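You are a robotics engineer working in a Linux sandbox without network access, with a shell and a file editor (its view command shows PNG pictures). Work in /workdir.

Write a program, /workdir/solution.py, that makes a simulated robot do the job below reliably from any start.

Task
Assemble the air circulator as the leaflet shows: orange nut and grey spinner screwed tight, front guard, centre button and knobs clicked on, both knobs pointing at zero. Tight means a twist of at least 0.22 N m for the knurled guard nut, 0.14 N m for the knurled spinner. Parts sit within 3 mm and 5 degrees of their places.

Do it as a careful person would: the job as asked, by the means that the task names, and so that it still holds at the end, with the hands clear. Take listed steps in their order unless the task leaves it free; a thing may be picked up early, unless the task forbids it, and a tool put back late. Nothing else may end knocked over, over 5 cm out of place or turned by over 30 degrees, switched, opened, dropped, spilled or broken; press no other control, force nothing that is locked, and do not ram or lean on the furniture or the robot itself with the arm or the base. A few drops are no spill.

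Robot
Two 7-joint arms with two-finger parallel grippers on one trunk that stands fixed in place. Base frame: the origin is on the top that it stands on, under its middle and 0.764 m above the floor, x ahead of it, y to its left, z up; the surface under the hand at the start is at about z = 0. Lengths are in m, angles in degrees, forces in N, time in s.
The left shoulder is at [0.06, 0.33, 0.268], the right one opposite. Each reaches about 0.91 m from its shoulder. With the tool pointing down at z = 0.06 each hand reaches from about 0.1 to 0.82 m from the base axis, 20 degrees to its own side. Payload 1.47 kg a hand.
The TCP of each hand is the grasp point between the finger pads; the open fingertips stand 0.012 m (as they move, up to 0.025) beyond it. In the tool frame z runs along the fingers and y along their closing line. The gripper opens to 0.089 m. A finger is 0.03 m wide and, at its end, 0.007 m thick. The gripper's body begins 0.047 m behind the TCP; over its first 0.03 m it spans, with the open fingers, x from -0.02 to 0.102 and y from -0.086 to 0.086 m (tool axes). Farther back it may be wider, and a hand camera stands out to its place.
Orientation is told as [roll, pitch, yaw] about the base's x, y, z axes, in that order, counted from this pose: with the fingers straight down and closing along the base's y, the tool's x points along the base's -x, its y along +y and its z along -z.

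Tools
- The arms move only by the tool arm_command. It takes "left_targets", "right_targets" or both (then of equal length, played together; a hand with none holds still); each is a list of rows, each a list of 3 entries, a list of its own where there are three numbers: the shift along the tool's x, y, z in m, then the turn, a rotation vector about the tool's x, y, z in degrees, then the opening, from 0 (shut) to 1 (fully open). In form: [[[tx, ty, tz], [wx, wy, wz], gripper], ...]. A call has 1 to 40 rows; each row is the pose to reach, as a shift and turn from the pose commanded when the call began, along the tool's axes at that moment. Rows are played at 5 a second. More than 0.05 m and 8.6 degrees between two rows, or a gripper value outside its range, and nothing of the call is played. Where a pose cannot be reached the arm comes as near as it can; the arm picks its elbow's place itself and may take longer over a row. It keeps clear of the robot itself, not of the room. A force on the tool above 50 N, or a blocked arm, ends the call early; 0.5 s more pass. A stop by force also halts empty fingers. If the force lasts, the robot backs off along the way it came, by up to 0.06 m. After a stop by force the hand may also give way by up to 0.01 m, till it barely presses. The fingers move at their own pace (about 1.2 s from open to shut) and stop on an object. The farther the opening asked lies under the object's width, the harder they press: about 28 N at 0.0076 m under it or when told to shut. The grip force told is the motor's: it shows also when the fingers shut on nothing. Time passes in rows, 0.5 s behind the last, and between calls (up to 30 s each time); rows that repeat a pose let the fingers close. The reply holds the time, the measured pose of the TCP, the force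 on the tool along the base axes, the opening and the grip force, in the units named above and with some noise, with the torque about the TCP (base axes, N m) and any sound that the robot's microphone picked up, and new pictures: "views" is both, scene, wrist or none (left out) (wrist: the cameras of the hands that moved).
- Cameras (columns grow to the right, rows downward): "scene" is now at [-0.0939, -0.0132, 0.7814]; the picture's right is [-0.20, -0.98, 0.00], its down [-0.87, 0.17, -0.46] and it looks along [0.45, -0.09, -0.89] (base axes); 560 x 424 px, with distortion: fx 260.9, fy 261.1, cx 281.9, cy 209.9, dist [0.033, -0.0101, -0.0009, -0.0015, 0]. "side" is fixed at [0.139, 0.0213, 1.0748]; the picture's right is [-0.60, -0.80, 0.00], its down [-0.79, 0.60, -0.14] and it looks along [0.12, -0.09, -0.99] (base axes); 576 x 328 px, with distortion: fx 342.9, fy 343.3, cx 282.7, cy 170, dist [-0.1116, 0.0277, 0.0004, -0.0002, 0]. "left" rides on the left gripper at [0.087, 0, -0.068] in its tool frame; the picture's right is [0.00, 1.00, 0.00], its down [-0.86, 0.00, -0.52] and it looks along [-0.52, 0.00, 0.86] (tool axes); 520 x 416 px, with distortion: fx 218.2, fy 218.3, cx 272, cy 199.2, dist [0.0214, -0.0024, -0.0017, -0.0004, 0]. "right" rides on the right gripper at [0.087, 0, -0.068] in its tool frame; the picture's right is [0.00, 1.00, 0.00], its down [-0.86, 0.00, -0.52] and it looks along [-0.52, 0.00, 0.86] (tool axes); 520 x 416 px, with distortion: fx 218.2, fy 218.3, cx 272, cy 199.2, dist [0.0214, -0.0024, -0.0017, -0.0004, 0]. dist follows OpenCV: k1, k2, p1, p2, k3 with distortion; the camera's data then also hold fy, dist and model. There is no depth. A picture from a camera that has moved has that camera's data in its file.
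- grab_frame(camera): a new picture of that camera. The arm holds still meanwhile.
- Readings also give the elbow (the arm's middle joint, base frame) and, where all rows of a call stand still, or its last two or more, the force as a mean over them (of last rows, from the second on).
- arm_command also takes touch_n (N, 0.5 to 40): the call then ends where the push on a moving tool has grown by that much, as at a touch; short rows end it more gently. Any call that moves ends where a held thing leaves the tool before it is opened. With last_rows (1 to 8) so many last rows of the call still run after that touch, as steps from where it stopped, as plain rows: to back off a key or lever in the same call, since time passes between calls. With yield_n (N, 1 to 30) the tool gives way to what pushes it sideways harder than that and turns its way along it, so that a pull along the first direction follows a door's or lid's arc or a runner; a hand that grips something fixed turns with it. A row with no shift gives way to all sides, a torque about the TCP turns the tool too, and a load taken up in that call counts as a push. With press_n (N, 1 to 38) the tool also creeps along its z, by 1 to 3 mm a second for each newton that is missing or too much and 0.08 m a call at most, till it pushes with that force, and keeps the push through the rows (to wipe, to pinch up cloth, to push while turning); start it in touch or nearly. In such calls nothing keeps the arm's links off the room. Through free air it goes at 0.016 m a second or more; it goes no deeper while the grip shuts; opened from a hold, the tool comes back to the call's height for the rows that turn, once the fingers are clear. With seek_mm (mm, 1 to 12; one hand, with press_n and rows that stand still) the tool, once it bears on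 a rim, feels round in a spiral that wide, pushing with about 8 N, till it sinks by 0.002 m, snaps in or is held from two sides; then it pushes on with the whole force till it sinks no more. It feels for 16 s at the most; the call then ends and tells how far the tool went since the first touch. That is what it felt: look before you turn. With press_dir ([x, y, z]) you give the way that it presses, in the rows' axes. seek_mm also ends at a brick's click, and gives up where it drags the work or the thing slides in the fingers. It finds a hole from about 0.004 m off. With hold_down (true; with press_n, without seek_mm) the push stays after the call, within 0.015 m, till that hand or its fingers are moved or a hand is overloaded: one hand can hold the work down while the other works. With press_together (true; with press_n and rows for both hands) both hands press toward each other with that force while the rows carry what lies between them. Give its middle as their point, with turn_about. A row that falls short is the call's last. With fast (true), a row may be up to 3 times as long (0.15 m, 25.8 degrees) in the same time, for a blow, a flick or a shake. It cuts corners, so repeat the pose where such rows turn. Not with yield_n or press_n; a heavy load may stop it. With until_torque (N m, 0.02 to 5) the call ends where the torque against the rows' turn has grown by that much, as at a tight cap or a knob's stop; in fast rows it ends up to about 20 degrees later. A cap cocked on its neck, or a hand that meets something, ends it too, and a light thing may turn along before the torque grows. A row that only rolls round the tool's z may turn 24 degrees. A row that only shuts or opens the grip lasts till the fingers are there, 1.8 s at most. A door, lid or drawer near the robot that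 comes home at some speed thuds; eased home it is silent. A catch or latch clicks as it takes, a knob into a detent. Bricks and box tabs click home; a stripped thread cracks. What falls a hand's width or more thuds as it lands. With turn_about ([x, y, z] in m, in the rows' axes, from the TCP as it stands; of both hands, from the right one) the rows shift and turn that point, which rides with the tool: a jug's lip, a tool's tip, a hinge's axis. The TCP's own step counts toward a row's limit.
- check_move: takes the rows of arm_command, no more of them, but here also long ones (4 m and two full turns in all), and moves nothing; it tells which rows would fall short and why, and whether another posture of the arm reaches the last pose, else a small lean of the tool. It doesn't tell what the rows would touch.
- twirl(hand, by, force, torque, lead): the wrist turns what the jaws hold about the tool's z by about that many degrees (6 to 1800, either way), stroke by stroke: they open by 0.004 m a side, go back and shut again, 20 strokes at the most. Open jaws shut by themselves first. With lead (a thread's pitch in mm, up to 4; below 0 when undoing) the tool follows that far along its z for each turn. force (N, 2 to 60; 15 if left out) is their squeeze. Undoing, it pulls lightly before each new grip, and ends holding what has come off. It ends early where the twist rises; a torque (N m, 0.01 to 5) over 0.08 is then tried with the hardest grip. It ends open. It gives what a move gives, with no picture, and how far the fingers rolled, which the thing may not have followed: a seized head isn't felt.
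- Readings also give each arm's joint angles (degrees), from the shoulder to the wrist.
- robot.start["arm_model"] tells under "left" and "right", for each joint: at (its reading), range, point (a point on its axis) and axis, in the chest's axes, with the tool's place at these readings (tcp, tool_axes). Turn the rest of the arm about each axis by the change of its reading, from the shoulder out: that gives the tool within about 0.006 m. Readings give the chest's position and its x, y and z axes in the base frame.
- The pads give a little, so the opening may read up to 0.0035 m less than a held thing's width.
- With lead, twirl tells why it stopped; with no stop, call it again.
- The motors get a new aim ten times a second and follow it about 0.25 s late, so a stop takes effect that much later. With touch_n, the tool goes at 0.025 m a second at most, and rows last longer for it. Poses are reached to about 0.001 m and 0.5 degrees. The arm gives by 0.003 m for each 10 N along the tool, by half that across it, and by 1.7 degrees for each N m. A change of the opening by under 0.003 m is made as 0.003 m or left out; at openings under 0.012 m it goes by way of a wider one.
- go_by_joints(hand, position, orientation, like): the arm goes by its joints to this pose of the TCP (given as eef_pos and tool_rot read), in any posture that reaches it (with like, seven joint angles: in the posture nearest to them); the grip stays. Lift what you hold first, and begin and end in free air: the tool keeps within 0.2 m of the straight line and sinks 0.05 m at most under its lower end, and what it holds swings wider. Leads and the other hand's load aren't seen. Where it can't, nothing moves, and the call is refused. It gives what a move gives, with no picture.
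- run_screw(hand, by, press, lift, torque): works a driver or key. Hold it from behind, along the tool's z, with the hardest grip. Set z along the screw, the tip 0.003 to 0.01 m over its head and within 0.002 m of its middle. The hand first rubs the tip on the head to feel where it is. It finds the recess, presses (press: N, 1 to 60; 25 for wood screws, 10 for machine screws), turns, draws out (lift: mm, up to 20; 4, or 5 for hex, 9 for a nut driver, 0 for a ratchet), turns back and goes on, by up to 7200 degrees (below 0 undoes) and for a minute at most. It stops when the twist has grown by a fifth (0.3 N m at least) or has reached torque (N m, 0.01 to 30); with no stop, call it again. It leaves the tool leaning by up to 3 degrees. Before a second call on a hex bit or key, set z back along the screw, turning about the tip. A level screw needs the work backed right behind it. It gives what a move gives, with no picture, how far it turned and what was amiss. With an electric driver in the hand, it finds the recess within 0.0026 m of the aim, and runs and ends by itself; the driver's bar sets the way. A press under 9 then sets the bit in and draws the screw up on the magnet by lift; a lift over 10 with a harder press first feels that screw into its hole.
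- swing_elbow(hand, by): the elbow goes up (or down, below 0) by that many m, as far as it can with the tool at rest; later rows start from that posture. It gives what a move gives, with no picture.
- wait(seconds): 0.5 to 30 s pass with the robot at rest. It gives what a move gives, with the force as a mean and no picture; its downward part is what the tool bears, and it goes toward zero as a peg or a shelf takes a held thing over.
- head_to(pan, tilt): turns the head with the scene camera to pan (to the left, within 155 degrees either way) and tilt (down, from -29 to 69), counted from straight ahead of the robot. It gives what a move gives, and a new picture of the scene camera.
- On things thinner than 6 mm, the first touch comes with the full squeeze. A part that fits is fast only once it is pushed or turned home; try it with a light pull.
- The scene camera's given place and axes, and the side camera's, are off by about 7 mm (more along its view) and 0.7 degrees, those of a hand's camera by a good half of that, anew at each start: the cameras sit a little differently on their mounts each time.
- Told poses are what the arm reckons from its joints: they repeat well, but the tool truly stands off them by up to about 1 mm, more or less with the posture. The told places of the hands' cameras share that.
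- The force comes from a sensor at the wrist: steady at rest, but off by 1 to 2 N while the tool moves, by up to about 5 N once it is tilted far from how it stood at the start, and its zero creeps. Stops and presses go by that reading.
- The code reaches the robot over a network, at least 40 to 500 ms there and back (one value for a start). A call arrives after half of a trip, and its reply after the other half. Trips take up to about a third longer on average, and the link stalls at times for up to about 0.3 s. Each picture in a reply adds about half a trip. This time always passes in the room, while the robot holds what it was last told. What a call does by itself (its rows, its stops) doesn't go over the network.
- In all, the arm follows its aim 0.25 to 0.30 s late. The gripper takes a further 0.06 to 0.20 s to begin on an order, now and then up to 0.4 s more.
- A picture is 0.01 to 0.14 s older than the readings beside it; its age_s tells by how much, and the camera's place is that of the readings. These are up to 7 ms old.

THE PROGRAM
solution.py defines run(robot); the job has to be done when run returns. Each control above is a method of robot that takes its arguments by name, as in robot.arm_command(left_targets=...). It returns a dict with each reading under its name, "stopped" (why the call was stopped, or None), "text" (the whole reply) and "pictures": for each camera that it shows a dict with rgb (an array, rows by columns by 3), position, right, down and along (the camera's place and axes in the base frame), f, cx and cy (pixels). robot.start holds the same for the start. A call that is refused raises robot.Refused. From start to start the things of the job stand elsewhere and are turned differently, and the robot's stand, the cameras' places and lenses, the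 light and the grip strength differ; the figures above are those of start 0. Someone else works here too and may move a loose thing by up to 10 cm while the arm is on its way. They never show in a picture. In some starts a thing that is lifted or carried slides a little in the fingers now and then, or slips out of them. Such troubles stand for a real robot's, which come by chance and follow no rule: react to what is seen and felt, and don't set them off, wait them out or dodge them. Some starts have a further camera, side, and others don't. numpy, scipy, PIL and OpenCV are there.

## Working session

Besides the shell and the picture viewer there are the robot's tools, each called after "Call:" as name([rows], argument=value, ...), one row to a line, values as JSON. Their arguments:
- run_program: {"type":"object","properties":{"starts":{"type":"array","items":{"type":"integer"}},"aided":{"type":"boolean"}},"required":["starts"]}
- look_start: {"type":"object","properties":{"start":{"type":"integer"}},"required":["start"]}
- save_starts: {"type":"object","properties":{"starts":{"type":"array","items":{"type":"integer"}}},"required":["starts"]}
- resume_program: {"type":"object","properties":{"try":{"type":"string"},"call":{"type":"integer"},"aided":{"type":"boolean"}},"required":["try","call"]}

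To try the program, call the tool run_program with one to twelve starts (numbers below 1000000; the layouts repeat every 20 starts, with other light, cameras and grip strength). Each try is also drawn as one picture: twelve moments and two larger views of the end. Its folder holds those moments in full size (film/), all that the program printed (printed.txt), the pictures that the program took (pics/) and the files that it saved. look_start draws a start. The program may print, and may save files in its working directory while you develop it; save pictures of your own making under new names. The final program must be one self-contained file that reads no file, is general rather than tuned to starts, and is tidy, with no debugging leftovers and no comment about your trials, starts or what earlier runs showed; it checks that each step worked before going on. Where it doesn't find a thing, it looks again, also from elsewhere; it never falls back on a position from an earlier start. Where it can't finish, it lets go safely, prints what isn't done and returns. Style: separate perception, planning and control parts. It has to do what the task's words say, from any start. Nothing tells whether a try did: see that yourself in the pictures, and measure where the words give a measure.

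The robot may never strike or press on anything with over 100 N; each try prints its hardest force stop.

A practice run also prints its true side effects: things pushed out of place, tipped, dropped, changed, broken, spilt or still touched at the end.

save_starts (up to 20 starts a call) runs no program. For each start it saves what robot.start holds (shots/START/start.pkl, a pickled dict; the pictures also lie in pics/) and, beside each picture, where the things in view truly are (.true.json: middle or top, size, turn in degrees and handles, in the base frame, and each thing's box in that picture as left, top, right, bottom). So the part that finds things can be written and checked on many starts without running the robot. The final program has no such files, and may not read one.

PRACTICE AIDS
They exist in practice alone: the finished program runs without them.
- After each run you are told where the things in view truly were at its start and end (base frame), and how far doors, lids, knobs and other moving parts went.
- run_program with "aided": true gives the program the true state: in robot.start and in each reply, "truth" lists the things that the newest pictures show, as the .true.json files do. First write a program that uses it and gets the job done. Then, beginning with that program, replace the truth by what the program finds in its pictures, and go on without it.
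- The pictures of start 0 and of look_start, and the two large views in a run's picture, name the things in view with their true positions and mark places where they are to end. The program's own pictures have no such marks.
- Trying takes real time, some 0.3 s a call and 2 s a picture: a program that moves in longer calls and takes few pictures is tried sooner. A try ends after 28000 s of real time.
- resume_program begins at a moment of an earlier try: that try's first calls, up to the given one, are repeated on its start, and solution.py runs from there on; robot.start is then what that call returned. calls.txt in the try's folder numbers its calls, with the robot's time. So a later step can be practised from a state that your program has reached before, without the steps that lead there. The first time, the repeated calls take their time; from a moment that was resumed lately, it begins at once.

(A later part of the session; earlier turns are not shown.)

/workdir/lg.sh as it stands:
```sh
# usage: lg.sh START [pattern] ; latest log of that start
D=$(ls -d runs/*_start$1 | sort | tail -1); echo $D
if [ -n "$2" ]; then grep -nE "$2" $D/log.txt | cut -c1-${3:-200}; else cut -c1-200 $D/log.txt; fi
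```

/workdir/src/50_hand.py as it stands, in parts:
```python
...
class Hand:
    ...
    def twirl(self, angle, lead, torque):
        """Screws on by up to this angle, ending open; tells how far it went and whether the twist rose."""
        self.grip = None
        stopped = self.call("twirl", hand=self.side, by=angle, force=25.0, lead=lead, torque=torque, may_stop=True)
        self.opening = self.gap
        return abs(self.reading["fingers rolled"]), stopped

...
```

Call:
run_program(starts=[41,22,46,30], aided=true)

```text
start 41: the program ran to its end; ended at 1026 s after 548 calls; force stops 0; side effects: none; picture: runs/030_start41/film.png
truly, at the start (base frame, m): fan motor stand middle [0.31, 0.05, 0.082], turned -90.0 degrees; rear fan guard middle [0.399, 0.325, 0.032], turned -90.0 degrees; fan rotor middle [0.243, 0.212, 0.022], turned -90.0 degrees; knurled guard nut middle [0.364, -0.081, 0.015], turned 111.0 degrees; knurled spinner middle [0.249, -0.075, 0.019], turned -90.0 degrees; front fan guard middle [0.399, -0.22, 0.038], turned -90.0 degrees; centre button middle [0.244, -0.15, 0.017], turned -90.0 degrees; fan control knob middle [0.244, 0.34, 0.018], turned -90.0 degrees; fan control knob middle [0.244, -0.24, 0.018], turned -90.0 degrees; air circulator kit board middle [0.334, 0.05, 0.005], turned -90.0 degrees; air circulator leaflet middle [0.631, 0.122, 0.133], turned -91.0 degrees; tape measure middle [0.62, -0.175, 0.033], turned -60.0 degrees; rubber mallet middle [0.36, -0.45, 0.029], turned 6.0 degrees; spray bottle trigger middle [0.667, -0.516, 0.225], turned to -0.0 degrees (shut 0.0, open 20.0); sponge middle [0.68, -0.38, 0.016]
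truly, at the end (base frame, m): fan motor stand middle [0.309, 0.049, 0.082], turned -91.0 degrees; rear fan guard middle [0.347, 0.047, 0.122], turned -148.0 degrees; fan rotor middle [0.344, 0.045, 0.131], turned -111.0 degrees; knurled guard nut middle [0.347, 0.048, 0.108], turned 130.0 degrees; knurled spinner middle [0.347, 0.048, 0.154], turned -20.0 degrees; front fan guard middle [0.347, 0.047, 0.167], turned -60.0 degrees; centre button middle [0.347, 0.047, 0.195], turned -80.0 degrees; fan control knob middle [0.241, 0.081, 0.046], turned -91.0 degrees; fan control knob middle [0.24, 0.019, 0.046], turned -91.0 degrees; right tool box catch middle [0.338, -0.627, 0.132], turned to 0.0 degrees (shut 0.0, open 100.0); yellow t-shirt middle [0.076, -0.627, 0.011], its own corners (two of the hem, then the upper outer ends) [[0.186, -0.6, 0.013], [0.185, -0.675, 0.008], [0.106, -0.694, 0.009], [0.106, -0.564, 0.011]], the middle of its top edge [0.188, -0.623, 0.009], 29% lying open; tool box lid middle [0.45, -0.737, 0.166], turned to -0.0 degrees (shut 0.0, open 105.0)
truly, parts that move: spray bottle trigger turns from 0 (shut) to 20 (open) degrees: -0 at the start, -0 to -0 on the way, -0 at the end; right tool box catch turns from 0 (shut) to 100 (open) degrees: 0 at the start, 0 to 0 on the way, 0 at the end; left tool box catch turns from 0 (shut) to 100 (open) degrees: 0 at the start, 0 to 0 on the way, 0 at the end; tool box lid turns from 0 (shut) to 105 (open) degrees: -0 at the start, -0 to -0 on the way, -0 at the end
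cpu 17 real 1590 calls 473 looks 74

start 22: the program crashed; ended at 157 s after 91 calls; force stops 0; side effects: none; picture: runs/030_start22/film.png
truly, at the start (base frame, m): fan motor stand middle [0.276, 0.07, 0.082], turned -90.0 degrees; rear fan guard middle [0.362, 0.345, 0.032], turned -90.0 degrees; fan rotor middle [0.207, 0.231, 0.022], turned -90.0 degrees; knurled guard nut middle [0.31, -0.055, 0.015], turned -90.0 degrees; knurled spinner middle [0.215, -0.056, 0.019], turned -90.0 degrees; front fan guard middle [0.366, -0.2, 0.038], turned -90.0 degrees; centre button middle [0.211, -0.131, 0.017], turned -90.0 degrees; fan control knob middle [0.207, 0.359, 0.018], turned -90.0 degrees; fan control knob middle [0.212, -0.221, 0.018], turned -90.0 degrees; tape measure middle [0.57, -0.125, 0.033], turned -60.0 degrees; rubber mallet middle [0.31, -0.4, 0.029], turned 6.0 degrees; spray bottle trigger middle [0.617, -0.466, 0.225], turned to -0.0 degrees (shut 0.0, open 20.0); air circulator leaflet middle [0.586, 0.144, 0.133], turned -90.0 degrees; sponge middle [0.63, -0.33, 0.016]; air circulator kit board middle [0.299, 0.07, 0.005], turned -90.0 degrees; spray bottle middle [0.63, -0.5, 0.135], turned -70.0 degrees
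truly, at the end (base frame, m): fan motor stand middle [0.276, 0.07, 0.082], turned -90.0 degrees; rear fan guard middle [0.362, 0.345, 0.032], turned -90.0 degrees; fan rotor middle [0.207, 0.231, 0.022], turned -90.0 degrees; knurled guard nut middle [0.31, -0.055, 0.015], turned -90.0 degrees; knurled spinner middle [0.215, -0.056, 0.019], turned -90.0 degrees; front fan guard middle [0.366, -0.2, 0.038], turned -90.0 degrees; centre button middle [0.211, -0.131, 0.017], turned -90.0 degrees; fan control knob middle [0.38, 0.229, 0.018], turned -141.0 degrees; fan control knob middle [0.212, -0.221, 0.018], turned -90.0 degrees; air circulator kit board middle [0.299, 0.07, 0.005], turned -90.0 degrees; air circulator leaflet middle [0.586, 0.144, 0.133], turned -90.0 degrees; blue cloth middle [0.45, 0.545, 0.012], its own corners [[0.405, 0.594, 0.003], [0.401, 0.584, 0.009], [0.385, 0.574, 0.009], [0.403, 0.592, 0.021]], 29% lying open; right tool box catch middle [0.288, -0.577, 0.132], turned to 0.0 degrees (shut 0.0, open 100.0); tool box lid middle [0.4, -0.687, 0.166], turned to -0.0 degrees (shut 0.0, open 105.0); teal cloth middle [0.585, 0.538, 0.021], its own corners [[0.615, 0.556, 0.003], [0.65, 0.476, 0.013], [0.544, 0.419, 0.005], [0.551, 0.637, 0.007]], 30% lying open; tape measure middle [0.57, -0.125, 0.033], turned -60.0 degrees
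truly, parts that move: spray bottle trigger turns from 0 (shut) to 20 (open) degrees: -0 at the start, -0 to -0 on the way, -0 at the end; left tool box catch turns from 0 (shut) to 100 (open) degrees: 0 at the start, 0 to 0 on the way, 0 at the end; right tool box catch turns from 0 (shut) to 100 (open) degrees: 0 at the start, 0 to 0 on the way, 0 at the end; tool box lid turns from 0 (shut) to 105 (open) degrees: -0 at the start, -0 to -0 on the way, -0 at the end
Trying again: the knob slipped out of the fingers.
Stopped: no recovery.
cpu 7 real 120 calls 72 looks 18
Traceback (most recent call last):
  File "solution.py", line 1449, in run
    try: _run(_Spy(robot))
         ~~~~^^^^^^^^^^^^^
  File "solution.py", line 1365, in run
    assembly.place.park(hand)
    ~~~~~~~~~~~~~~~~~~~^^^^^^
  File "solution.py", line 1063, in park
    self.travel(hand, hand.arm.parking())
    ~~~~~~~~~~~^^^^^^^^^^^^^^^^^^^^^^^^^^
  File "solution.py", line 1057, in travel
    hand.move(hand.pose.at(max(height, hand.position[2])), within=0.005, step=0.04)
    ~~~~~~~~~^^^^^^^^^^^^^^^^^^^^^^^^^^^^^^^^^^^^^^^^^^^^^^^^^^^^^^^^^^^^^^^^^^^^^^
  File "solution.py", line 980, in move
    self.play(self.rows(goal, step)[:40])
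    ~~~~~~~~~^^^^^^^^^^^^^^^^^^^^^^^^^^^^
  File "solution.py", line 957, in play
    return self.call("arm_command", **{f"{self.side}_targets": targets}, **options)
           ~~~~~~~~~^^^^^^^^^^^^^^^^^^^^^^^^^^^^^^^^^^^^^^^^^^^^^^^^^^^^^^^^^^^^^^^
  File "solution.py", line 1389, in call
    try: return _call(self, tool, may_stop, **kw)
                ~~~~~^^^^^^^^^^^^^^^^^^^^^^^^^^^^
  File "solution.py", line 935, in call
    raise Trouble(f"the {self.side} hand was stopped: {stopped}")
<run_path>.Trouble: the left hand was stopped: stopped in row 1 (left hand): the held thing left the tool; the commanded pose is now the measured one

start 46: the program ran to its end; ended at 1010 s after 479 calls; force stops 0; side effects: none; picture: runs/030_start46/film.png
truly, at the start (base frame, m): fan motor stand middle [0.32, -0.07, 0.082], turned -90.0 degrees; rear fan guard middle [0.41, 0.204, 0.032], turned -90.0 degrees; fan rotor middle [0.254, 0.092, 0.022], turned -90.0 degrees; knurled guard nut middle [0.369, -0.211, 0.015], turned 89.0 degrees; knurled spinner middle [0.257, -0.195, 0.019], turned -90.0 degrees; front fan guard middle [0.406, -0.341, 0.038], turned -90.0 degrees; centre button middle [0.251, -0.27, 0.017], turned -90.0 degrees; fan control knob middle [0.255, 0.22, 0.018], turned -90.0 degrees; fan control knob middle [0.251, -0.36, 0.018], turned -90.0 degrees; air circulator leaflet middle [0.638, -0.001, 0.133], turned -87.0 degrees; right tool box catch middle [0.338, -0.727, 0.132], turned to 0.0 degrees (shut 0.0, open 100.0); rubber mallet middle [0.36, -0.55, 0.029], turned 6.0 degrees; air circulator kit board middle [0.343, -0.07, 0.005], turned -90.0 degrees; spray bottle trigger middle [0.667, -0.616, 0.225], turned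 to -0.0 degrees (shut 0.0, open 20.0); left tool box catch middle [0.562, -0.727, 0.132], turned to 0.0 degrees (shut 0.0, open 100.0); tool box lid middle [0.45, -0.837, 0.166], turned to -0.0 degrees (shut 0.0, open 105.0)
truly, at the end (base frame, m): fan motor stand middle [0.317, -0.073, 0.082], turned -91.0 degrees; rear fan guard middle [0.356, -0.075, 0.122], turned 178.0 degrees; fan rotor middle [0.352, -0.076, 0.131], turned -111.0 degrees; knurled guard nut middle [0.355, -0.074, 0.108], turned -158.0 degrees; knurled spinner middle [0.355, -0.074, 0.154], turned 59.0 degrees; front fan guard middle [0.356, -0.075, 0.167], turned -51.0 degrees; centre button middle [0.356, -0.075, 0.195], turned -69.0 degrees; fan control knob middle [0.249, -0.04, 0.046], turned -91.0 degrees; fan control knob middle [0.247, -0.102, 0.046], turned -93.0 degrees; right tool box catch middle [0.338, -0.727, 0.132], turned to 0.0 degrees (shut 0.0, open 100.0); yellow t-shirt middle [0.077, -0.727, 0.011], its own corners (two of the hem, then the upper outer ends) [[0.186, -0.7, 0.013], [0.185, -0.775, 0.008], [0.106, -0.794, 0.009], [0.106, -0.664, 0.011]], the middle of its top edge [0.188, -0.723, 0.009], 29% lying open; tool box lid middle [0.45, -0.837, 0.166], turned to -0.0 degrees (shut 0.0, open 105.0); clear screwdriver middle [0.283, 0.704, 0.006], turned -87.0 degrees
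truly, parts that move: right tool box catch turns from 0 (shut) to 100 (open) degrees: 0 at the start, 0 to 0 on the way, 0 at the end; spray bottle trigger turns from 0 (shut) to 20 (open) degrees: -0 at the start, -0 to -0 on the way, -0 at the end; left tool box catch turns from 0 (shut) to 100 (open) degrees: 0 at the start, 0 to 0 on the way, 0 at the end; tool box lid turns from 0 (shut) to 105 (open) degrees: -0 at the start, -0 to -0 on the way, -0 at the end
cpu 13 real 1460 calls 404 looks 74

start 30: the program ran to its end; ended at 1030 s after 520 calls; force stops 0; side effects: none; picture: runs/030_start30/film.png
truly, at the start (base frame, m): fan motor stand middle [0.313, -0.17, 0.082], turned -89.0 degrees; rear fan guard middle [0.399, 0.106, 0.032], turned -89.0 degrees; fan rotor middle [0.244, -0.009, 0.022], turned -89.0 degrees; knurled guard nut middle [0.348, -0.294, 0.015], turned -89.0 degrees; knurled spinner middle [0.253, -0.296, 0.019], turned -89.0 degrees; front fan guard middle [0.405, -0.439, 0.038], turned -89.0 degrees; centre button middle [0.249, -0.371, 0.017], turned -89.0 degrees; fan control knob middle [0.243, 0.119, 0.018], turned -89.0 degrees; fan control knob middle [0.25, -0.461, 0.018], turned -89.0 degrees; rubber mallet middle [0.36, -0.65, 0.029], turned 6.0 degrees; air circulator leaflet middle [0.643, -0.058, 0.133], turned -91.0 degrees; air circulator kit board middle [0.337, -0.169, 0.005], turned -89.0 degrees; tape measure middle [0.62, -0.375, 0.033], turned -60.0 degrees; left tool box catch middle [0.562, -0.827, 0.132], turned to 0.0 degrees (shut 0.0, open 100.0); sponge middle [0.68, -0.58, 0.016]; spray bottle middle [0.68, -0.75, 0.135], turned -70.0 degrees
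truly, at the end (base frame, m): fan motor stand middle [0.31, -0.172, 0.082], turned -90.0 degrees; rear fan guard middle [0.348, -0.173, 0.122], turned -100.0 degrees; fan rotor middle [0.345, -0.174, 0.131], turned -120.0 degrees; knurled guard nut middle [0.348, -0.172, 0.108], turned 154.0 degrees; knurled spinner middle [0.348, -0.172, 0.154], turned -101.0 degrees; front fan guard middle [0.348, -0.173, 0.167], turned -40.0 degrees; centre button middle [0.348, -0.173, 0.195], turned -49.0 degrees; fan control knob middle [0.241, -0.141, 0.046], turned -90.0 degrees; fan control knob middle [0.242, -0.203, 0.046], turned -89.0 degrees; right tool box catch middle [0.338, -0.827, 0.132], turned to 0.0 degrees (shut 0.0, open 100.0); yellow t-shirt middle [0.077, -0.827, 0.011], its own corners (two of the hem, then the upper outer ends) [[0.186, -0.8, 0.013], [0.185, -0.875, 0.008], [0.106, -0.894, 0.009], [0.106, -0.764, 0.011]], the middle of its top edge [0.188, -0.823, 0.009], 29% lying open; white side panel middle [0.414, 0.812, 0.116], turned -80.0 degrees
truly, parts that move: left tool box catch turns from 0 (shut) to 100 (open) degrees: 0 at the start, 0 to 0 on the way, 0 at the end; tool box lid turns from 0 (shut) to 105 (open) degrees: -0 at the start, -0 to -0 on the way, -0 at the end; spray bottle trigger turns from 0 (shut) to 20 (open) degrees: -0 at the start, -0 to -0 on the way, -0 at the end; right tool box catch turns from 0 (shut) to 100 (open) degrees: 0 at the start, 0 to 0 on the way, 0 at the end
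The guard nut has moved; planning again.
The guard nut has moved; planning again.
The guard nut has moved; planning again.
The guard nut has moved; planning again.
The guard nut has moved; planning again.
The guard nut has moved; planning again.
The guard nut has moved; planning again.
cpu 17 real 1464 calls 420 looks 99
```

View /workdir/runs/030_start41/film.png

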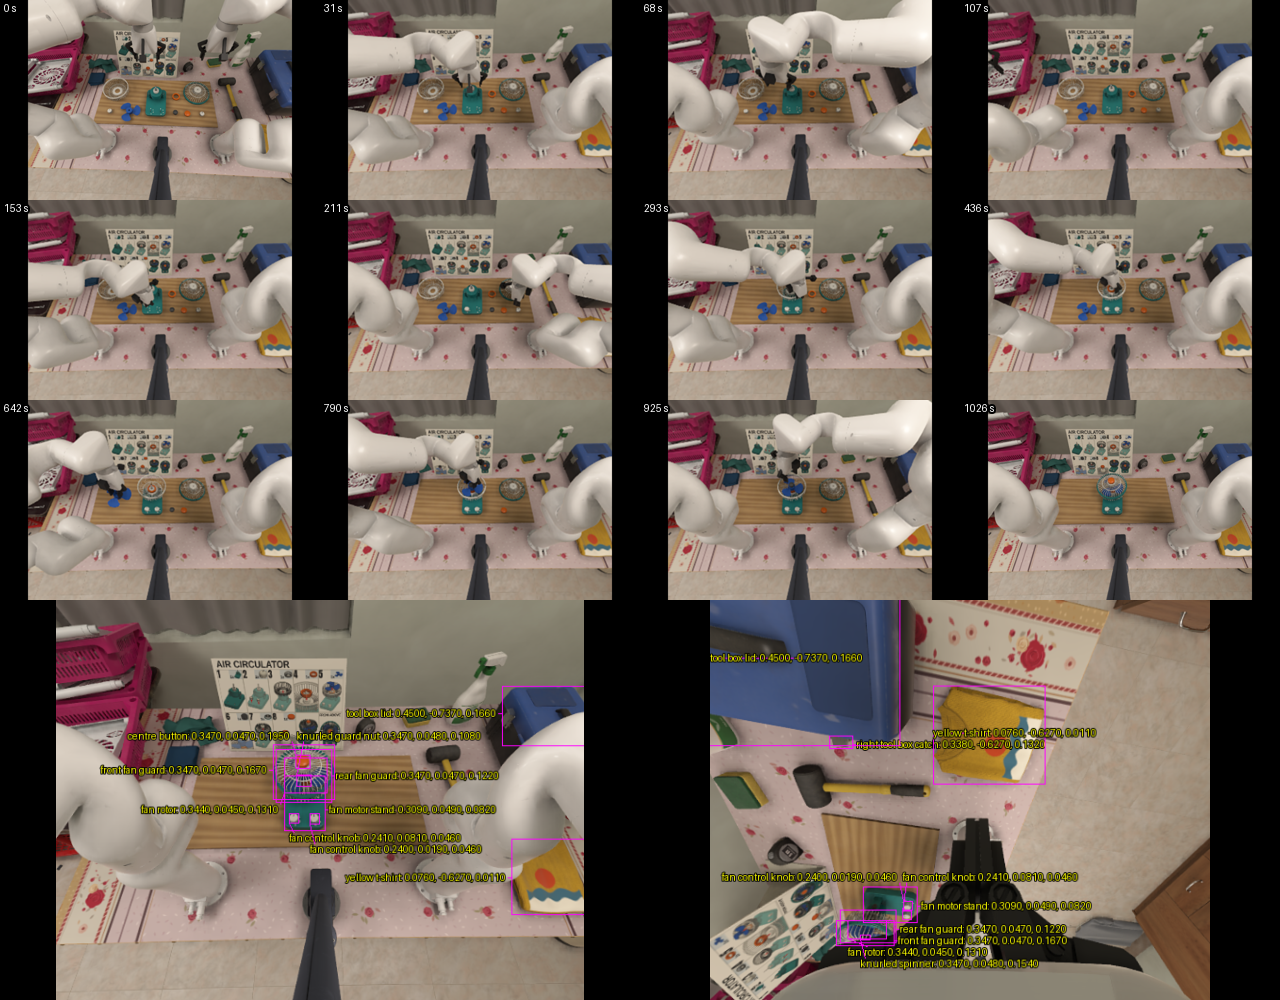

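```bash
cd /workdir && for s in 41 46; do sh lg.sh $s 'locate \[|locate N|stand \[|held est|PLAN|RELOC|>>>|REFUSED|heard' 400 | sed -E 's/ +/ /g; s/\[ ?-?0\.[0-9]+ +-?0\.[0-9]+ +0\.[0-9]+ *\]//; s/look //; s/\.pkl//; s/arm_co.*heard/heard/' | cut -c1-110; done
```

```text
runs/030_start41
72: RELOC knob (np.float64(0.5), 'left lean 13.0 pick 350 put 300 cost 1.8', array([0.4175, 0.1975, 0.009 ]))
85: locate  yaw -0.4 q1.00 err [-0.8 1.4 -0. ] -0.4 tilt 0
88: locate  yaw -1.4 q0.80 err [-0.8 1. -0. ] -1.4 tilt 0
91: 017_knob_take held est-true [-1.8247 0.6041 -0. ] tilt 0 yaw -1.4
94: 018_knob_take held est-true [-2.0253 0.4011 0.4 ] tilt 0 yaw -1.3
102: PLAN knob left lean 0.0 pick 270 put 321 cost 0.7
107: stand  yaw -0.5 q0.87 err [-0.5 0.6 0. ] -0.5 tilt 0
113: locate  yaw -50.0 q1.00 err [-0.3 1.7 0. ] 0.0 tilt 0
116: locate  yaw -50.7 q1.00 err [-0.8 2. 0. ] -0.7 tilt 0
119: 022_knob_take held est-true [0.0999 1.9801 0. ] tilt 0 yaw -0.7
122: 023_knob_take held est-true [0.2999 2.1801 0.5 ] tilt 0 yaw -0.7
127: 024_knob_mount held est-true [-1.4848 1.3873 -0.3 ] tilt 1 yaw -1.4
141: 178.1 l knob:mount.click.press heard: snap
146: stand  yaw -0.9 q0.77 err [-1. 0.3 0. ] -0.9 tilt 0
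147: PLAN knob right lean 13.0 pick 60 put 59 cost 1.8
164: stand  yaw -0.6 q0.73 err [ 0.1 -1.6 0. ] -0.6 tilt 0
170: locate  yaw 0.0 q1.00 err [ 0.2 -0.4 -0. ] 0.0 tilt 0
173: locate  yaw -0.6 q1.00 err [ 0.2 -1. -0. ] -0.6 tilt 0
176: 029_knob_take held est-true [-0.2466 -0.3353 -0. ] tilt 0 yaw -0.6
179: 030_knob_take held est-true [-0.3466 -0.6353 -0.2 ] tilt 0 yaw -0.6
185: 031_knob_mount held est-true  tilt 0 yaw -0.6
189: 234.4 r knob:mount.click.press heard: snap
195: stand  yaw -0.3 q0.69 err [-0.4 -1.1 0. ] -0.3 tilt 0
196: PLAN guard nut left lean 0.0 pick 280 put 320 cost 1.6
197: PLAN rotor left lean 7.0 pick 340 put 320 cost 1.1
198: PLAN spinner left lean 0.0 pick 250 put 320 cost 0.1
199: PLAN front guard right lean 0.0 pick 20 put 50 cost 0.0
200: PLAN centre button right lean 0.0 pick 40 put 50 cost 0.0
201: PLAN rear guard left lean 0.0 pick 350 put 300 cost 0.0
219: stand  yaw -0.4 q0.83 err [0.6 1.1 0. ] -0.4 tilt 0
225: locate  yaw 0.0 q0.93 err [0.1 1.4 0. ] 0.0 tilt 0
228: locate  yaw 0.0 q0.96 err [-0.4 1.2 0. ] 0.0 tilt 0
231: 036_rear_take held est-true [1.7111 0.6614 0.0018] tilt 0 yaw -1.0
234: 037_rear_take held est-true [2.0111 0.8614 1.5018] tilt 0 yaw -1.0
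239: 038_rear_mount held est-true [ 1.4295 -0.5954 3.7018] tilt 1 yaw -0.8
245: stand  yaw 0.1 q0.81 err [-0.5 2.3 0. ] 0.1 tilt 0
246: PLAN guard nut left lean 0.0 pick 280 put 320 cost 1.2
250: stand  yaw 0.3 q0.94 err [-0.7 2.7 0. ] 0.3 tilt 0
255: locate  yaw 0.0 q0.88 err [0. 1.4 0. ] 159.0 tilt 0
258: locate  yaw 0.0 q0.69 err [-0.2 1.9 0. ] 159.0 tilt 0
261: 043_guard_take held est-true [0.14 1.9268 0.0001] tilt 0 yaw 159.0
264: 044_guard_take held est-true [-0.46 2.4268 -0.2999] tilt 0 yaw 159.0
268: 045_guard_mount held est-true [-0.6549 1.3131 0.3001] tilt 0 yaw 158.7
352: stand  yaw -2.6 q0.68 err [-0.2 0.2 0. ] -1.6 tilt 0
353: PLAN rotor left lean 7.0 pick 340 put 320 cost 1.1
356: stand  yaw -2.7 q0.76 err [0.1 0.3 0. ] -1.7 tilt 0
362: locate  yaw 0.0 q0.80 err [-0.7 0.9 -0. ] 0.0 tilt 0
365: locate  yaw 0.0 q0.65 err [-1.1 0.5 -0. ] 0.0 tilt 0
368: 050_rotor_take held est-true [-1.3116 0.0056 -0. ] tilt 0 yaw 0.0
371: 051_rotor_take held est-true [-1.3116 0.5056 0.4 ] tilt 0 yaw 0.0
376: 052_rotor_mount held est-true  tilt 0 yaw -0.5
382: stand  yaw -2.7 q0.67 err [-0.2 0.2 0. ] -1.7 tilt 0
383: PLAN spinner left lean 0.0 pick 250 put 320 cost 0.1
386: stand  yaw -2.8 q0.72 err [-0.1 0.3 0. ] -1.8 tilt 0
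392: locate  yaw 0.0 q1.00 err [0.4 1.8 0. ] 0.0 tilt 0
395: locate  yaw 0.0 q0.83 err [0.1 2.4 0. ] 0.0 tilt 0
398: 057_spinner_take held est-true [0.373 1.6864 0. ] tilt 0 yaw 0.0
401: 058_spinner_take held est-true [0.773 2.3864 0.5 ] tilt 0 yaw 0.0
406: 059_spinner_mount held est-true [-1.2995 1.0786 0.6 ] tilt 0 yaw 0.2
496: stand  yaw -2.8 q0.58 err [-0.1 0.6 0. ] -1.8 tilt 0
497: PLAN front guard right lean 0.0 pick 20 put 50 cost 0.0
515: stand  yaw -2.9 q0.69 err [ 0.3 -1.7 0. ] -1.9 tilt 0
522: locate  yaw 0.0 q0.90 err [-0.5 -0.7 0. ] 0.0 tilt 0
525: locate  yaw 0.0 q0.90 err [-0.2 -0.8 0. ] 0.0 tilt 0
528: 064_front_take held est-true  tilt 0 yaw 0.0
531: 065_front_take held est-true  tilt 0 yaw 0.0
537: 066_front_mount held est-true  tilt 0 yaw 0.3
543: 956.8 r front:mount.click.press heard: snap
548: stand  yaw -2.8 q0.87 err [ 0.1 -2.6 0. ] -1.8 tilt 0
549: PLAN centre button right lean 0.0 pick 40 put 50 cost 0.0
552: stand  yaw -2.9 q0.87 err [ 0. -2.6 0. ] -1.9 tilt 0
558: locate  yaw 0.0 q0.77 err [-0.6 -1. 0. ] 0.0 tilt 0
561: locate  yaw 0.0 q0.70 err [-0.4 -1.4 0. ] 0.0 tilt 0
564: 071_centre_take held est-true [-0.6713 -0.0969 0. ] tilt 0 yaw 0.0
567: 072_centre_take held est-true [-0.672 -0.1961 -0.1 ] tilt 1 yaw -0.1
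572: 073_centre_mount held est-true [-0.2969 -1.0713 -0.5 ] tilt 0 yaw -0.2
587:1009.3 r centre:mount.click.press heard: snap
591: stand  yaw -2.9 q0.68 err [ 0. -2.6 0. ] -1.9 tilt 0
runs/030_start46
74: PLAN knob left lean 7.0 pick 300 put 300 cost 1.4
89: stand  yaw -0.5 q0.74 err [ 0.3 -0.6 0. ] -0.5 tilt 0
95: locate  yaw -0.5 q0.97 err [ 2. 0. -0.] -0.5 tilt 0
98: locate  yaw -1.0 q0.87 err [ 1.7 0.3 -0. ] -1.0 tilt 0
101: 018_knob_take held est-true [ 0.1063 -1.0087 -0. ] tilt 0 yaw -0.0
104: 019_knob_take held est-true [ 0.0063 -0.5087 -0.3 ] tilt 0 yaw -0.0
110: 020_knob_mount held est-true [-0.2748 -0.8974 -0.6 ] tilt 0 yaw -0.1
123: 171.6 l knob:mount.click.press heard: snap
128: stand  yaw -0.9 q0.71 err [1. 0.4 0. ] 0.1 tilt 0
129: RELOC knob (np.float64(0.8), 'right lean 13.0 pick 320 put 350 cost 2.2', array([ 0.3095, -0.244 , 0.009 
145: locate  yaw -2.1 q0.94 err [-0.6 -1.9 -0. ] -2.1 tilt 0
148: locate  yaw -1.0 q0.85 err [-0.8 -1.3 -0. ] -1.0 tilt 0
151: 024_knob_take held est-true [ 0.6742 -0.7931 -0. ] tilt 0 yaw -0.0
154: 025_knob_take held est-true [ 0.9763 -0.6906 -0.5 ] tilt 0 yaw -0.2
161: PLAN knob right lean 0.0 pick 350 put 320 cost 0.8
166: stand  yaw -1.3 q0.76 err [ 1. -1.6 0. ] -0.3 tilt 0
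171: locate  yaw 28.0 q1.00 err [ 0.2 -1.1 0. ] -1.0 tilt 0
174: locate  yaw 28.5 q0.89 err [-0.5 -1. 0. ] -0.5 tilt 0
177: 029_knob_take held est-true [0.5287 0.1184 0. ] tilt 0 yaw -0.5
180: 030_knob_take held est-true [ 0.6287 -0.2816 -0.1 ] tilt 0 yaw -0.5
184: 031_knob_mount held est-true [ 0.477 0.3373 -0.3 ] tilt 0 yaw -0.4
199: 272.9 r knob:mount.click.press heard: snap
204: stand  yaw -0.7 q0.77 err [ 1.5 -2.8 0. ] -0.7 tilt 0
205: PLAN guard nut right lean 0.0 pick 280 put 40 cost 0.9
206: PLAN rotor right lean 0.0 pick 60 put 40 cost 0.0
207: PLAN spinner right lean 0.0 pick 260 put 40 cost 0.5
208: PLAN front guard right lean 0.0 pick 0 put 40 cost 0.0
209: PLAN centre button right lean 13.0 pick 30 put 40 cost 1.5
210: PLAN rear guard left lean 0.0 pick 50 put 320 cost 0.1
228: stand  yaw -0.4 q0.76 err [ 3.6 -0.6 0. ] -0.4 tilt 0
234: locate  yaw -0.8 q0.92 err [1.7 0. 0. ] -0.8 tilt 0
237: locate  yaw -0.8 q0.86 err [ 1.4 -0.2 0. ] -0.8 tilt 0
240: 036_rear_take held est-true [1.3713 0.7785 0.0013] tilt 0 yaw 0.2
243: 037_rear_take held est-true  tilt 0 yaw 0.2
249: 038_rear_mount held est-true [ 0.6871 -1.0618 1.7013] tilt 1 yaw 0.3
255: stand  yaw -6.3 q0.84 err [3.4 0.4 0. ] -6.3 tilt 0
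256: PLAN guard nut right lean 0.0 pick 280 put 40 cost 0.8
274: stand  yaw -8.1 q0.88 err [ 2.4 -1.4 0. ] -8.1 tilt 0
280: locate  yaw -0.8 q0.92 err [ 0. -0.9 0. ] -179.8 tilt 0
283: locate  yaw -0.8 q0.69 err [-0.6 -0.6 0. ] -179.8 tilt 0
286: 043_guard_take held est-true [ 0.6585 -0.5253 0. ] tilt 0 yaw -178.8
289: 044_guard_take held est-true [ 0.1585 -1.0253 0.5 ] tilt 0 yaw -178.8
294: 045_guard_mount held est-true [1.3547 0.6107 0. ] tilt 0 yaw -179.4
337: stand  yaw -3.9 q0.60 err [ 1.5 -2.3 0. ] -2.9 tilt 0
338: PLAN rotor right lean 0.0 pick 60 put 40 cost 0.0
341: stand  yaw -4.1 q0.69 err [ 1.3 -2.4 0. ] -3.1 tilt 0
347: locate  yaw -0.8 q1.00 err [-0.5 -1.4 0. ] -0.8 tilt 0
350: locate  yaw -0.8 q1.00 err [-0.8 -1.6 0. ] -0.8 tilt 0
353: 050_rotor_take held est-true [-1.0336 -1.4846 0. ] tilt 0 yaw -0.8
356: 051_rotor_take held est-true [-1.3334 -1.2847 0.2 ] tilt 0 yaw -0.9
361: 052_rotor_mount held est-true  tilt 0 yaw -0.9
370: stand  yaw -4.3 q0.63 err [ 1. -1.8 0. ] -3.3 tilt 0
371: PLAN spinner right lean 0.0 pick 260 put 40 cost 0.5
374: stand  yaw -4.4 q0.71 err [ 1.1 -1.3 0. ] -3.4 tilt 0
380: locate  yaw -0.8 q0.93 err [ 0.6 -1.2 -0. ] -0.8 tilt 0
383: locate  yaw -0.8 q0.89 err [ 0.1 -0.2 -0. ] -0.8 tilt 0
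386: 057_spinner_take held est-true [ 0.525 -1.258 -0. ] tilt 0 yaw -0.8
389: 058_spinner_take held est-true [ 0.0253 -1.358 0.4 ] tilt 0 yaw -0.9
394: 059_spinner_mount held est-true [ 1.3895 0.6073 -0.4 ] tilt 0 yaw -0.8
446: stand  yaw -3.1 q0.50 err [ 1.6 -2.5 0. ] -2.1 tilt 0
447: PLAN front guard right lean 0.0 pick 0 put 40 cost 0.0
450: stand  yaw -0.9 q0.54 err [ 1.6 -2.3 0. ] 0.1 tilt 0
456: locate  yaw -0.8 q0.93 err [ 0.1 -1.6 0. ] -0.8 tilt 0
459: locate  yaw -0.8 q0.88 err [-0.3 -1.3 0. ] -0.8 tilt 0
462: 064_front_take held est-true  tilt 0 yaw -0.8
465: 065_front_take held est-true [-0.7248 0. 0.3006] tilt 0 yaw -0.9
470: 066_front_mount held est-true  tilt 0 yaw -0.9
477: 936.7 r front:mount.click.press heard: snap
482: stand  yaw -0.3 q0.82 err [ 1.3 -2.5 0. ] 0.7 tilt 0
483: PLAN centre button right lean 13.0 pick 20 put 40 cost 1.5
486: stand  yaw -2.2 q0.84 err [ 2. -2.5 0. ] -1.2 tilt 0
492: locate  yaw -0.8 q0.82 err [ 0.8 -2.4 0. ] -0.8 tilt 0
495: locate  yaw -0.8 q0.76 err [ 0.2 -2.4 0. ] -0.8 tilt 0
498: 071_centre_take held est-true [-0.4622 -0.3464 0. ] tilt 0 yaw -0.8
501: 072_centre_take held est-true [-1.3622 -0.4464 0.1 ] tilt 0 yaw -0.8
506: 073_centre_mount held est-true [-0.0834 -1.3573 0.3 ] tilt 0 yaw -0.6
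520: 994.5 r centre:mount.click.press heard: snap
524: stand  yaw -2.2 q0.72 err [ 1.6 -2.4 0. ] -1.2 tilt 0
```

```bash
cd /workdir && for s in 41 46 30; do grep -E 'put_on.feel' runs/030_start$s/log.txt | awk '{split($3,a,":"); printf "%s ", a[1]}'; echo; done; sh lg.sh 22 | sed -n '80,106p' | cut -c1-220; sh lg.sh 30 'locate \[|locate N|PLAN|RELOC|>>>|items|look.*guard' 150 | sed -n '14,44p'
```

```text
knob knob rear guard guard guard guard guard guard guard rotor spinner spinner front centre 
knob knob rear guard rotor spinner front centre 
knob knob rear guard rotor spinner front centre 
 132.0 l knob:mount.take.travel go_by_  [0.2535 0.5231 0.3596] h40.1 l9.7 F[-0.6  0.  -0.7] Mz0.01 g0.05 q3 -1
 134.4 l knob:mount.take.travel go_by_  [0.2655 0.4364 0.3295] h20.0 l14.2 F[-0.6  0.1 -0.9] Mz0.02 g0.05 q3 -1
 136.0 l knob:mount.take.travel go_by_  [0.2455 0.3613 0.2994] h-0.1 l18.9 F[-0.4 -0.3 -0.7] Mz-0.02 g0.05 q3 0
 138.4 l knob:mount.take.travel arm_co7  [0.2443 0.3611 0.1342] h-0.2 l19.2 F[-0.3 -0.1 -0.7] Mz0.0 g0.05 q3 -1
       look 015_knob_locate.pkl 
        locate [0.2069 0.3607 0.009 ] yaw 0.1 q0.94 err [-0.1  1.7 -0. ] 0.1 tilt 0
 140.7 l knob:mount.take arm_co3  [0.222  0.3612 0.0732] h0.3 l19.3 F[-0.4 -0.3 -0.7] Mz0.0 g0.05 q3 -2
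       look 016_knob_locate.pkl 
        locate [0.2065 0.3603 0.009 ] yaw -1.3 q0.83 err [-0.5  1.3 -0. ] -1.3 tilt 0
 144.0 l knob:mount.take.feel arm_co8  [0.2105 0.3601 0.0399] h0.0 l18.7 F[-0.6 -0.3 -0.8] Mz-0.02 g0.05 q3 -1
 145.8 l knob:mount.take arm_co1  [0.2105 0.36   0.04  ] h-0.0 l18.7 F[-0.3 -0.3 -0.7] Mz-0.01 g0.0267 q3 -1
       look 017_knob_take.pkl held est-true [-0.4633  0.     -0.    ] tilt 0 yaw -1.3
 147.6 l knob:mount.take arm_co1  [0.2106 0.36   0.0517] h-0.0 l18.6 F[-0.4 -0.3 -1. ] Mz-0.02 g0.0267 q3 -1
 149.0 l knob:mount.take arm_co2  [0.2263 0.3601 0.0991] h-0.2 l18.6 F[-0.3 -0.1 -0.7] Mz-0.01 g0.0267 q3 -1
       look 018_knob_take.pkl held est-true [-0.6633  0.1138  0.1   ] tilt 1 yaw -2.5
 150.8 l knob:mount.put_down.travel arm_co1  [0.2262 0.3597 0.1152] h0.0 l18.7 F[-0.5 -0.1 -1.1] Mz-0.02 g0.0267 q3 -1
 152.4 l knob:mount.put_down.travel go_by_  [0.3164 0.309  0.1153] h-30.1 l18.8 F[-0.2 -0.3 -0.5] Mz-0.02 g0.0267 q3 1
 154.1 l knob:mount.put_down.travel go_by_  [0.3848 0.2146 0.1152] h-60.0 l18.6 F[-0.4 -0.1 -0.4] Mz-0.03 g0.0267 q3 8
 156.0 l knob:mount.put_down.travel arm_co3  [0.3844 0.2154 0.0545] h-60.1 l18.6 F[-0.4 -0.4 -0.3] Mz-0.03 g0.0 q3 8 stopped in row 3 (left hand): the held thing left the tool; the commanded pose is n
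>>> Trying again: the knob slipped out of the fingers.
>>> Stopped: no recovery.
 157.2 l -:park.travel arm_co7  [0.384  0.2158 0.0836] h-60.2 l18.5 F[-0.2 -0.4 -0.2] Mz-0.02 g0.0 q3 8 stopped in row 1 (left hand): the held thing left the tool; the commanded pose is now the measur
Traceback (most recent call last):
  File "solution.py", line 1449, in run
    try: _run(_Spy(robot))
         ~~~~^^^^^^^^^^^^^
  File "solution.py", line 1365, in run
166:>>> The guard nut has moved; planning again.
170:       look 031_guard_board_view.pkl 
171:        items [('rear ', ([0.398, 0.108], 0.9)), ('guard', ([0.352, -0.295], 0.86)), ('rotor', ([0.248, -0.003], 0.91)), ('spinn', ([0.253, -0.292
172:        RELOC guard nut (np.float64(0.8), 'right lean 0.0 pick 300 put 60 cost 0.4', array([ 0.2577, -0.4917,  0.009 ]))
176:       look 032_guard_locate.pkl 
177:        locate [ 0.3499 -0.2943  0.009 ] yaw 0.8 q0.80 err [ 0.9 -0.3  0. ] -0.2 tilt 0
179:       look 033_guard_locate.pkl 
180:        locate NONE
181:>>> The guard nut has moved; planning again.
185:       look 034_guard_board_view.pkl 
186:        items [('rear ', ([0.398, 0.108], 0.9)), ('guard', ([0.352, -0.295], 0.93)), ('rotor', ([0.248, -0.003], 0.91)), ('spinn', ([0.253, -0.292
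187:        RELOC guard nut (np.float64(0.8), 'right lean 0.0 pick 300 put 60 cost 0.4', array([ 0.2577, -0.4917,  0.009 ]))
191:       look 035_guard_locate.pkl 
192:        locate [ 0.3501 -0.294   0.009 ] yaw 0.8 q0.80 err [ 1.1 -0.   0. ] -0.2 tilt 0
194:       look 036_guard_locate.pkl 
195:        locate NONE
196:>>> The guard nut has moved; planning again.
200:       look 037_guard_board_view.pkl 
201:        items [('rear ', ([0.398, 0.108], 0.9)), ('guard', ([0.352, -0.295], 0.81)), ('rotor', ([0.248, -0.003], 0.91)), ('spinn', ([0.253, -0.292
202:        RELOC guard nut (np.float64(0.8), 'right lean 0.0 pick 300 put 60 cost 0.4', array([ 0.2577, -0.4917,  0.009 ]))
206:       look 038_guard_locate.pkl 
207:        locate [ 0.35   -0.2944  0.009 ] yaw 0.8 q0.78 err [ 1.  -0.4  0. ] -0.2 tilt 0
209:       look 039_guard_locate.pkl 
210:        locate NONE
211:>>> The guard nut has moved; planning again.
215:       look 040_guard_board_view.pkl 
216:        items [('rear ', ([0.398, 0.108], 0.9)), ('guard', ([0.353, -0.295], 0.93)), ('rotor', ([0.248, -0.003], 0.91)), ('spinn', ([0.253, -0.292
217:        RELOC guard nut (np.float64(0.8), 'right lean 0.0 pick 300 put 60 cost 0.4', array([ 0.2577, -0.4917,  0.009 ]))
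221:       look 041_guard_locate.pkl 
222:        locate [ 0.3501 -0.2944  0.009 ] yaw 0.8 q0.84 err [ 1.1 -0.4  0. ] -0.2 tilt 0
224:       look 042_guard_locate.pkl 
```

```bash
cd /workdir && sh lg.sh 46 | sed -n '241,337p' | grep -vE 'go_by|^       ' | sed 's/mount\.//; s/arm_co/a/; s/stopped in row.*/STOP/; s/fingers rolled//' | cut -c1-140
```

```text
 318.7 l rear:take a1  [0.3492 0.2561 0.0806] h49.9 l-0.1 F[ 0.6  0.1 -1.1] Mz0.0 g0.0048 q3 2
 319.9 l rear:take a2  [0.3492 0.2561 0.1307] h49.9 l-0.1 F[ 0.5  0.5 -1.1] Mz0.01 g0.0048 q3 2
 321.6 l rear:travel a3  [0.3488 0.2563 0.2505] h49.9 l-0.1 F[ 0.8  0.2 -1.3] Mz0.01 g0.0048 q3 0
 326.8 l rear:travel a1  [ 0.4115 -0.0078  0.228 ] h-40.0 l-0.2 F[ 0.5  0.3 -0.8] Mz0.01 g0.0048 q3 10
 328.1 l rear:put_on a1  [ 0.4117 -0.0083  0.2234] h-40.0 l0.2 F[ 0.4  0.3 -0.9] Mz0.0 g0.0048 q3 10
 335.7 l rear:put_on.feel a33  [ 0.4103 -0.0083  0.1577] h-40.0 l-0.5 F[ 0.9  0.1 -0.1] Mz0.01 g0.0048 q3 10 STOP
 337.0 l rear:let_go a1  [ 0.4102 -0.0083  0.1576] h-40.0 l-0.5 F[ 0.7  0.2 -0.2] Mz0.0 g0.0209 q3 10
 338.4 l rear:let_go a3  [ 0.4109 -0.0081  0.1976] h-39.9 l-0.1 F[ 0.8  0.4 -0.7] Mz-0.01 g0.0209 q3 10
 340.2 l guard:park.travel a3  [ 0.4109 -0.0084  0.3025] h-40.0 l-0.3 F[ 0.5  0.  -0.4] Mz0.0 g0.0209 q3 10
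 364.1 r guard:travel a4  [ 0.3594 -0.0689  0.2191] h39.7 l0.1 F[ 0.2 -0.2  0. ] Mz0.0 g0.0 q3 2
 366.5 r guard:take a1  [ 0.3606 -0.0689  0.2203] h39.7 l0.1 F[ 0.2 -0.4  0.2] Mz0.01 g0.0715 q3 2
 372.1 r guard:take.travel a4  [ 0.3716 -0.2121  0.1332] h-79.8 l-0.3 F[ 0.2 -0.2  0.1] Mz0.0 g0.0715 q3 3
 373.9 r guard:take a3  [ 0.3686 -0.2116  0.0679] h-80.3 l0.1 F[ 0.3 -0.3 -0.2] Mz0.01 g0.0715 q3 3
 376.7 r guard:take.feel a8  [ 0.3686 -0.2113  0.033 ] h-79.8 l0.1 F[ 0.3 -0.3  0.4] Mz0.02 g0.0715 q3 4
 379.0 r guard:take a1  [ 0.3686 -0.2112  0.0332] h-79.8 l0.1 F[ 0.3 -0.2  0.5] Mz0.02 g0.0508 q3 4
 380.3 r guard:take a1  [ 0.3685 -0.2114  0.0452] h-79.8 l0.1 F[-0.1 -0.5 -0.3] Mz0.0 g0.0508 q3 4
 381.7 r guard:take a3  [ 0.3691 -0.2117  0.0957] h-79.8 l0.2 F[-0.1 -0.3 -0.3] Mz0.0 g0.0508 q3 3
 383.6 r guard:travel a4  [ 0.3689 -0.2117  0.2161] h-79.9 l0.1 F[ 0.  -0.4 -0.2] Mz0.0 g0.0508 q3 2
 388.4 r guard:travel a1  [ 0.3581 -0.0716  0.1932] h39.6 l0.3 F[ 0.3 -0.6 -0.4] Mz0.01 g0.0508 q3 -0
 389.9 r guard:put_on a1  [ 0.3583 -0.0714  0.1875] h40.1 l0.0 F[ 0.3 -0.2  0.1] Mz0.0 g0.0508 q3 -1
 396.3 r guard:put_on.feel a28  [ 0.3583 -0.0715  0.1362] h40.1 l0.0 F[ 0.3 -0.3  0. ] Mz0.01 g0.0504 q3 -0 STOP
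 398.7 r guard:put_on.press a8 7.0 [ 0.3584 -0.071   0.1337] h40.2 l0.1 F[-0.8 -0.5  7.2] Mz0.02 g0.0504 q3 -0
 401.0 r guard:screw.ease.press a8 1.0 [ 0.3584 -0.071   0.1337] h40.2 l0.2 F[1.1 0.2 0.7] Mz0.02 g0.0504 q3 -0
 433.4 r guard:screw twirl  [ 0.3574 -0.072   0.1324] h40.1 l0.3 F[ 0.  -0.4  0.2] Mz0.0 g0.0743 q3 8 : 360.0 strokes: 4
 434.4 r guard:screw a1  [ 0.3583 -0.0709  0.1325] h40.1 l0.2 F[ 0.4 -0.3  0.1] Mz0.01 g0.0743 q3 8
 435.4 r guard:screw a1  [ 0.3582 -0.0708  0.1312] h40.1 l-0.2 F[ 0.4 -0.4  0.1] Mz0.01 g0.0743 q3 9
 436.3 r guard:screw a1  [ 0.3589 -0.0713  0.1323] h40.1 l0.2 F[-0.1 -0.3  0. ] Mz0.01 g0.0743 q3 8
 469.6 r guard:screw twirl  [ 0.3574 -0.0715  0.1319] h39.6 l0.6 F[ 0.1 -0.4  0.1] Mz0.02 g0.0743 q3 13 : 360.0 strokes: 4
 470.6 r guard:screw a1  [ 0.3583 -0.0714  0.1306] h39.6 l0.0 F[ 0.1 -0.6  0.2] Mz0.01 g0.0743 q3 13
 503.6 r guard:screw twirl  [ 0.3579 -0.0711  0.1297] h40.0 l-0.2 F[ 0.2 -0.4  0.1] Mz0.01 g0.0743 q3 16 : 360.0 strokes: 4
 504.5 r guard:screw a1  [ 0.3579 -0.071   0.1296] h40.0 l0.1 F[ 0.1 -0.1  0.1] Mz0.01 g0.0743 q3 16
 505.5 r guard:screw a1  [ 0.3587 -0.0713  0.1295] h40.0 l-0.2 F[ 0.3  0.  -0.1] Mz0.01 g0.0743 q3 16
 539.1 r guard:screw twirl  [ 0.3574 -0.0708  0.1287] h40.0 l-0.2 F[ 0.2 -0.5  0.1] Mz0.01 g0.0743 q3 18 : 360.0 strokes: 4
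 540.0 r guard:screw a1  [ 0.3584 -0.0708  0.1285] h40.0 l-0.2 F[ 0.3 -0.3  0.1] Mz0.02 g0.0743 q3 18
 573.0 r guard:screw twirl  [ 0.3573 -0.0709  0.1273] h39.4 l-0.7 F[ 0.  -0.6  0. ] Mz0.02 g0.0743 q3 19 : 360.0 strokes: 4
 574.0 r guard:screw a1  [ 0.3582 -0.0709  0.1272] h39.4 l-0.0 F[ 0.4 -0.4  0.1] Mz0.02 g0.0743 q3 19
 614.9 r guard:screw twirl  [ 0.3578 -0.0711  0.1264] h46.1 l0.4 F[ 0.2 -0.5  0.3] Mz0.01 g0.0743 q3 18 : 340.0 strokes: 5 stopped: the twis
 615.9 r guard:screw a1  [ 0.3582 -0.0711  0.1275] h46.1 l0.1 F[ 0.2 -0.5  0.3] Mz0.02 g0.0743 q3 19
 617.4 r guard:screw a4  [ 0.3577 -0.071   0.1271] h70.9 l0.0 F[ 0.3 -0.3 -0.1] Mz0.01 g0.0743 q3 17
 618.6 r guard:screw wait  [ 0.3579 -0.071   0.1273] h70.7 l-0.0 F[ 0.4 -0.1  0.1] Mz0.02 g0.0743 q3 17
 619.9 r guard:screw wait  [ 0.3579 -0.071   0.1273] h70.7 l-0.0 F[ 0.2 -0.2  0.1] Mz0.02 g0.0743 q3 17
 621.1 r guard:screw wait  [ 0.3579 -0.071   0.1273] h70.7 l-0.0 F[ 0.3 -0.2 -0.1] Mz0.01 g0.0743 q3 17
 623.4 r guard:screw a1  [ 0.3572 -0.0705  0.1273] h70.8 l0.1 F[-2.9 -0.4  1.5] Mz0.07 g0.0508 q3 17
 625.8 r guard:screw.press a8 6.0 [ 0.3572 -0.0706  0.1274] h70.9 l-0.2 F[-0.7 -0.1  5.6] Mz0.08 g0.0508 q3 17
 626.9 r guard:screw a2  [ 0.3572 -0.0706  0.1273] h68.8 l-0.2 F[-1.3 -0.8  7.4] Mz0.25 g0.0508 q3 18
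 628.2 r guard:screw wait  [ 0.3572 -0.0706  0.1273] h68.8 l-0.2 F[-1.3 -1.   7.2] Mz0.23 g0.0508 q3 18
 629.4 r guard:screw wait  [ 0.3573 -0.0706  0.1273] h68.7 l-0.2 F[-1.4 -0.8  7.3] Mz0.23 g0.0508 q3 18
 630.6 r guard:screw wait  [ 0.3573 -0.0706  0.1273] h68.7 l-0.1 F[-1.5 -1.   7.4] Mz0.24 g0.0508 q3 18
 631.9 r guard:screw a2  [ 0.3573 -0.0705  0.1273] h66.4 l0.1 F[-1.4 -1.4  7.8] Mz0.29 g0.0508 q3 18
 633.1 r guard:screw wait  [ 0.3573 -0.0705  0.1273] h66.4 l-0.1 F[-1.4 -1.3  7.8] Mz0.32 g0.0508 q3 18
 634.3 r guard:screw wait  [ 0.3573 -0.0705  0.1273] h66.3 l-0.1 F[-1.2 -1.3  7.6] Mz0.26 g0.0508 q3 18
 635.6 r guard:screw wait  [ 0.3573 -0.0705  0.1273] h66.3 l-0.1 F[-1.3 -1.5  7.7] Mz0.24 g0.0508 q3 18
 636.8 r guard:screw a2  [ 0.3573 -0.0706  0.1273] h64.3 l-0.3 F[-1.3 -1.3  7.6] Mz0.43 g0.0508 q3 18
 638.0 r guard:screw wait  [ 0.3573 -0.0706  0.1273] h64.2 l-0.3 F[-1.1 -1.3  7.5] Mz0.35 g0.0508 q3 18
 639.2 r guard:screw wait  [ 0.3573 -0.0706  0.1273] h64.2 l-0.3 F[-1.2 -1.3  7.6] Mz0.31 g0.0508 q3 18
 640.4 r guard:screw wait  [ 0.3573 -0.0706  0.1273] h64.2 l-0.3 F[-1.4 -1.2  7.4] Mz0.33 g0.0508 q3 18
 642.8 r guard:screw.ease.press a8 1.0 [ 0.3573 -0.0706  0.1273] h64.2 l0.0 F[0.2 0.  0.8] Mz0.09 g0.0508 q3 18
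 644.2 r guard:screw.let_go a1  [ 0.3573 -0.0705  0.1273] h64.2 l0.0 F[ 0.3 -0.2  0. ] Mz0.02 g0.068 q3 18
 645.5 r guard:screw.let_go a3  [ 0.3577 -0.0707  0.1675] h64.6 l0.1 F[ 0.3 -0.4  0.3] Mz0.02 g0.068 q3 17
 646.7 r guard:mount a2  [ 0.3575 -0.0703  0.1994] h64.6 l0.1 F[ 0.1 -0.2  0. ] Mz0.01 g0.068 q3 17
```

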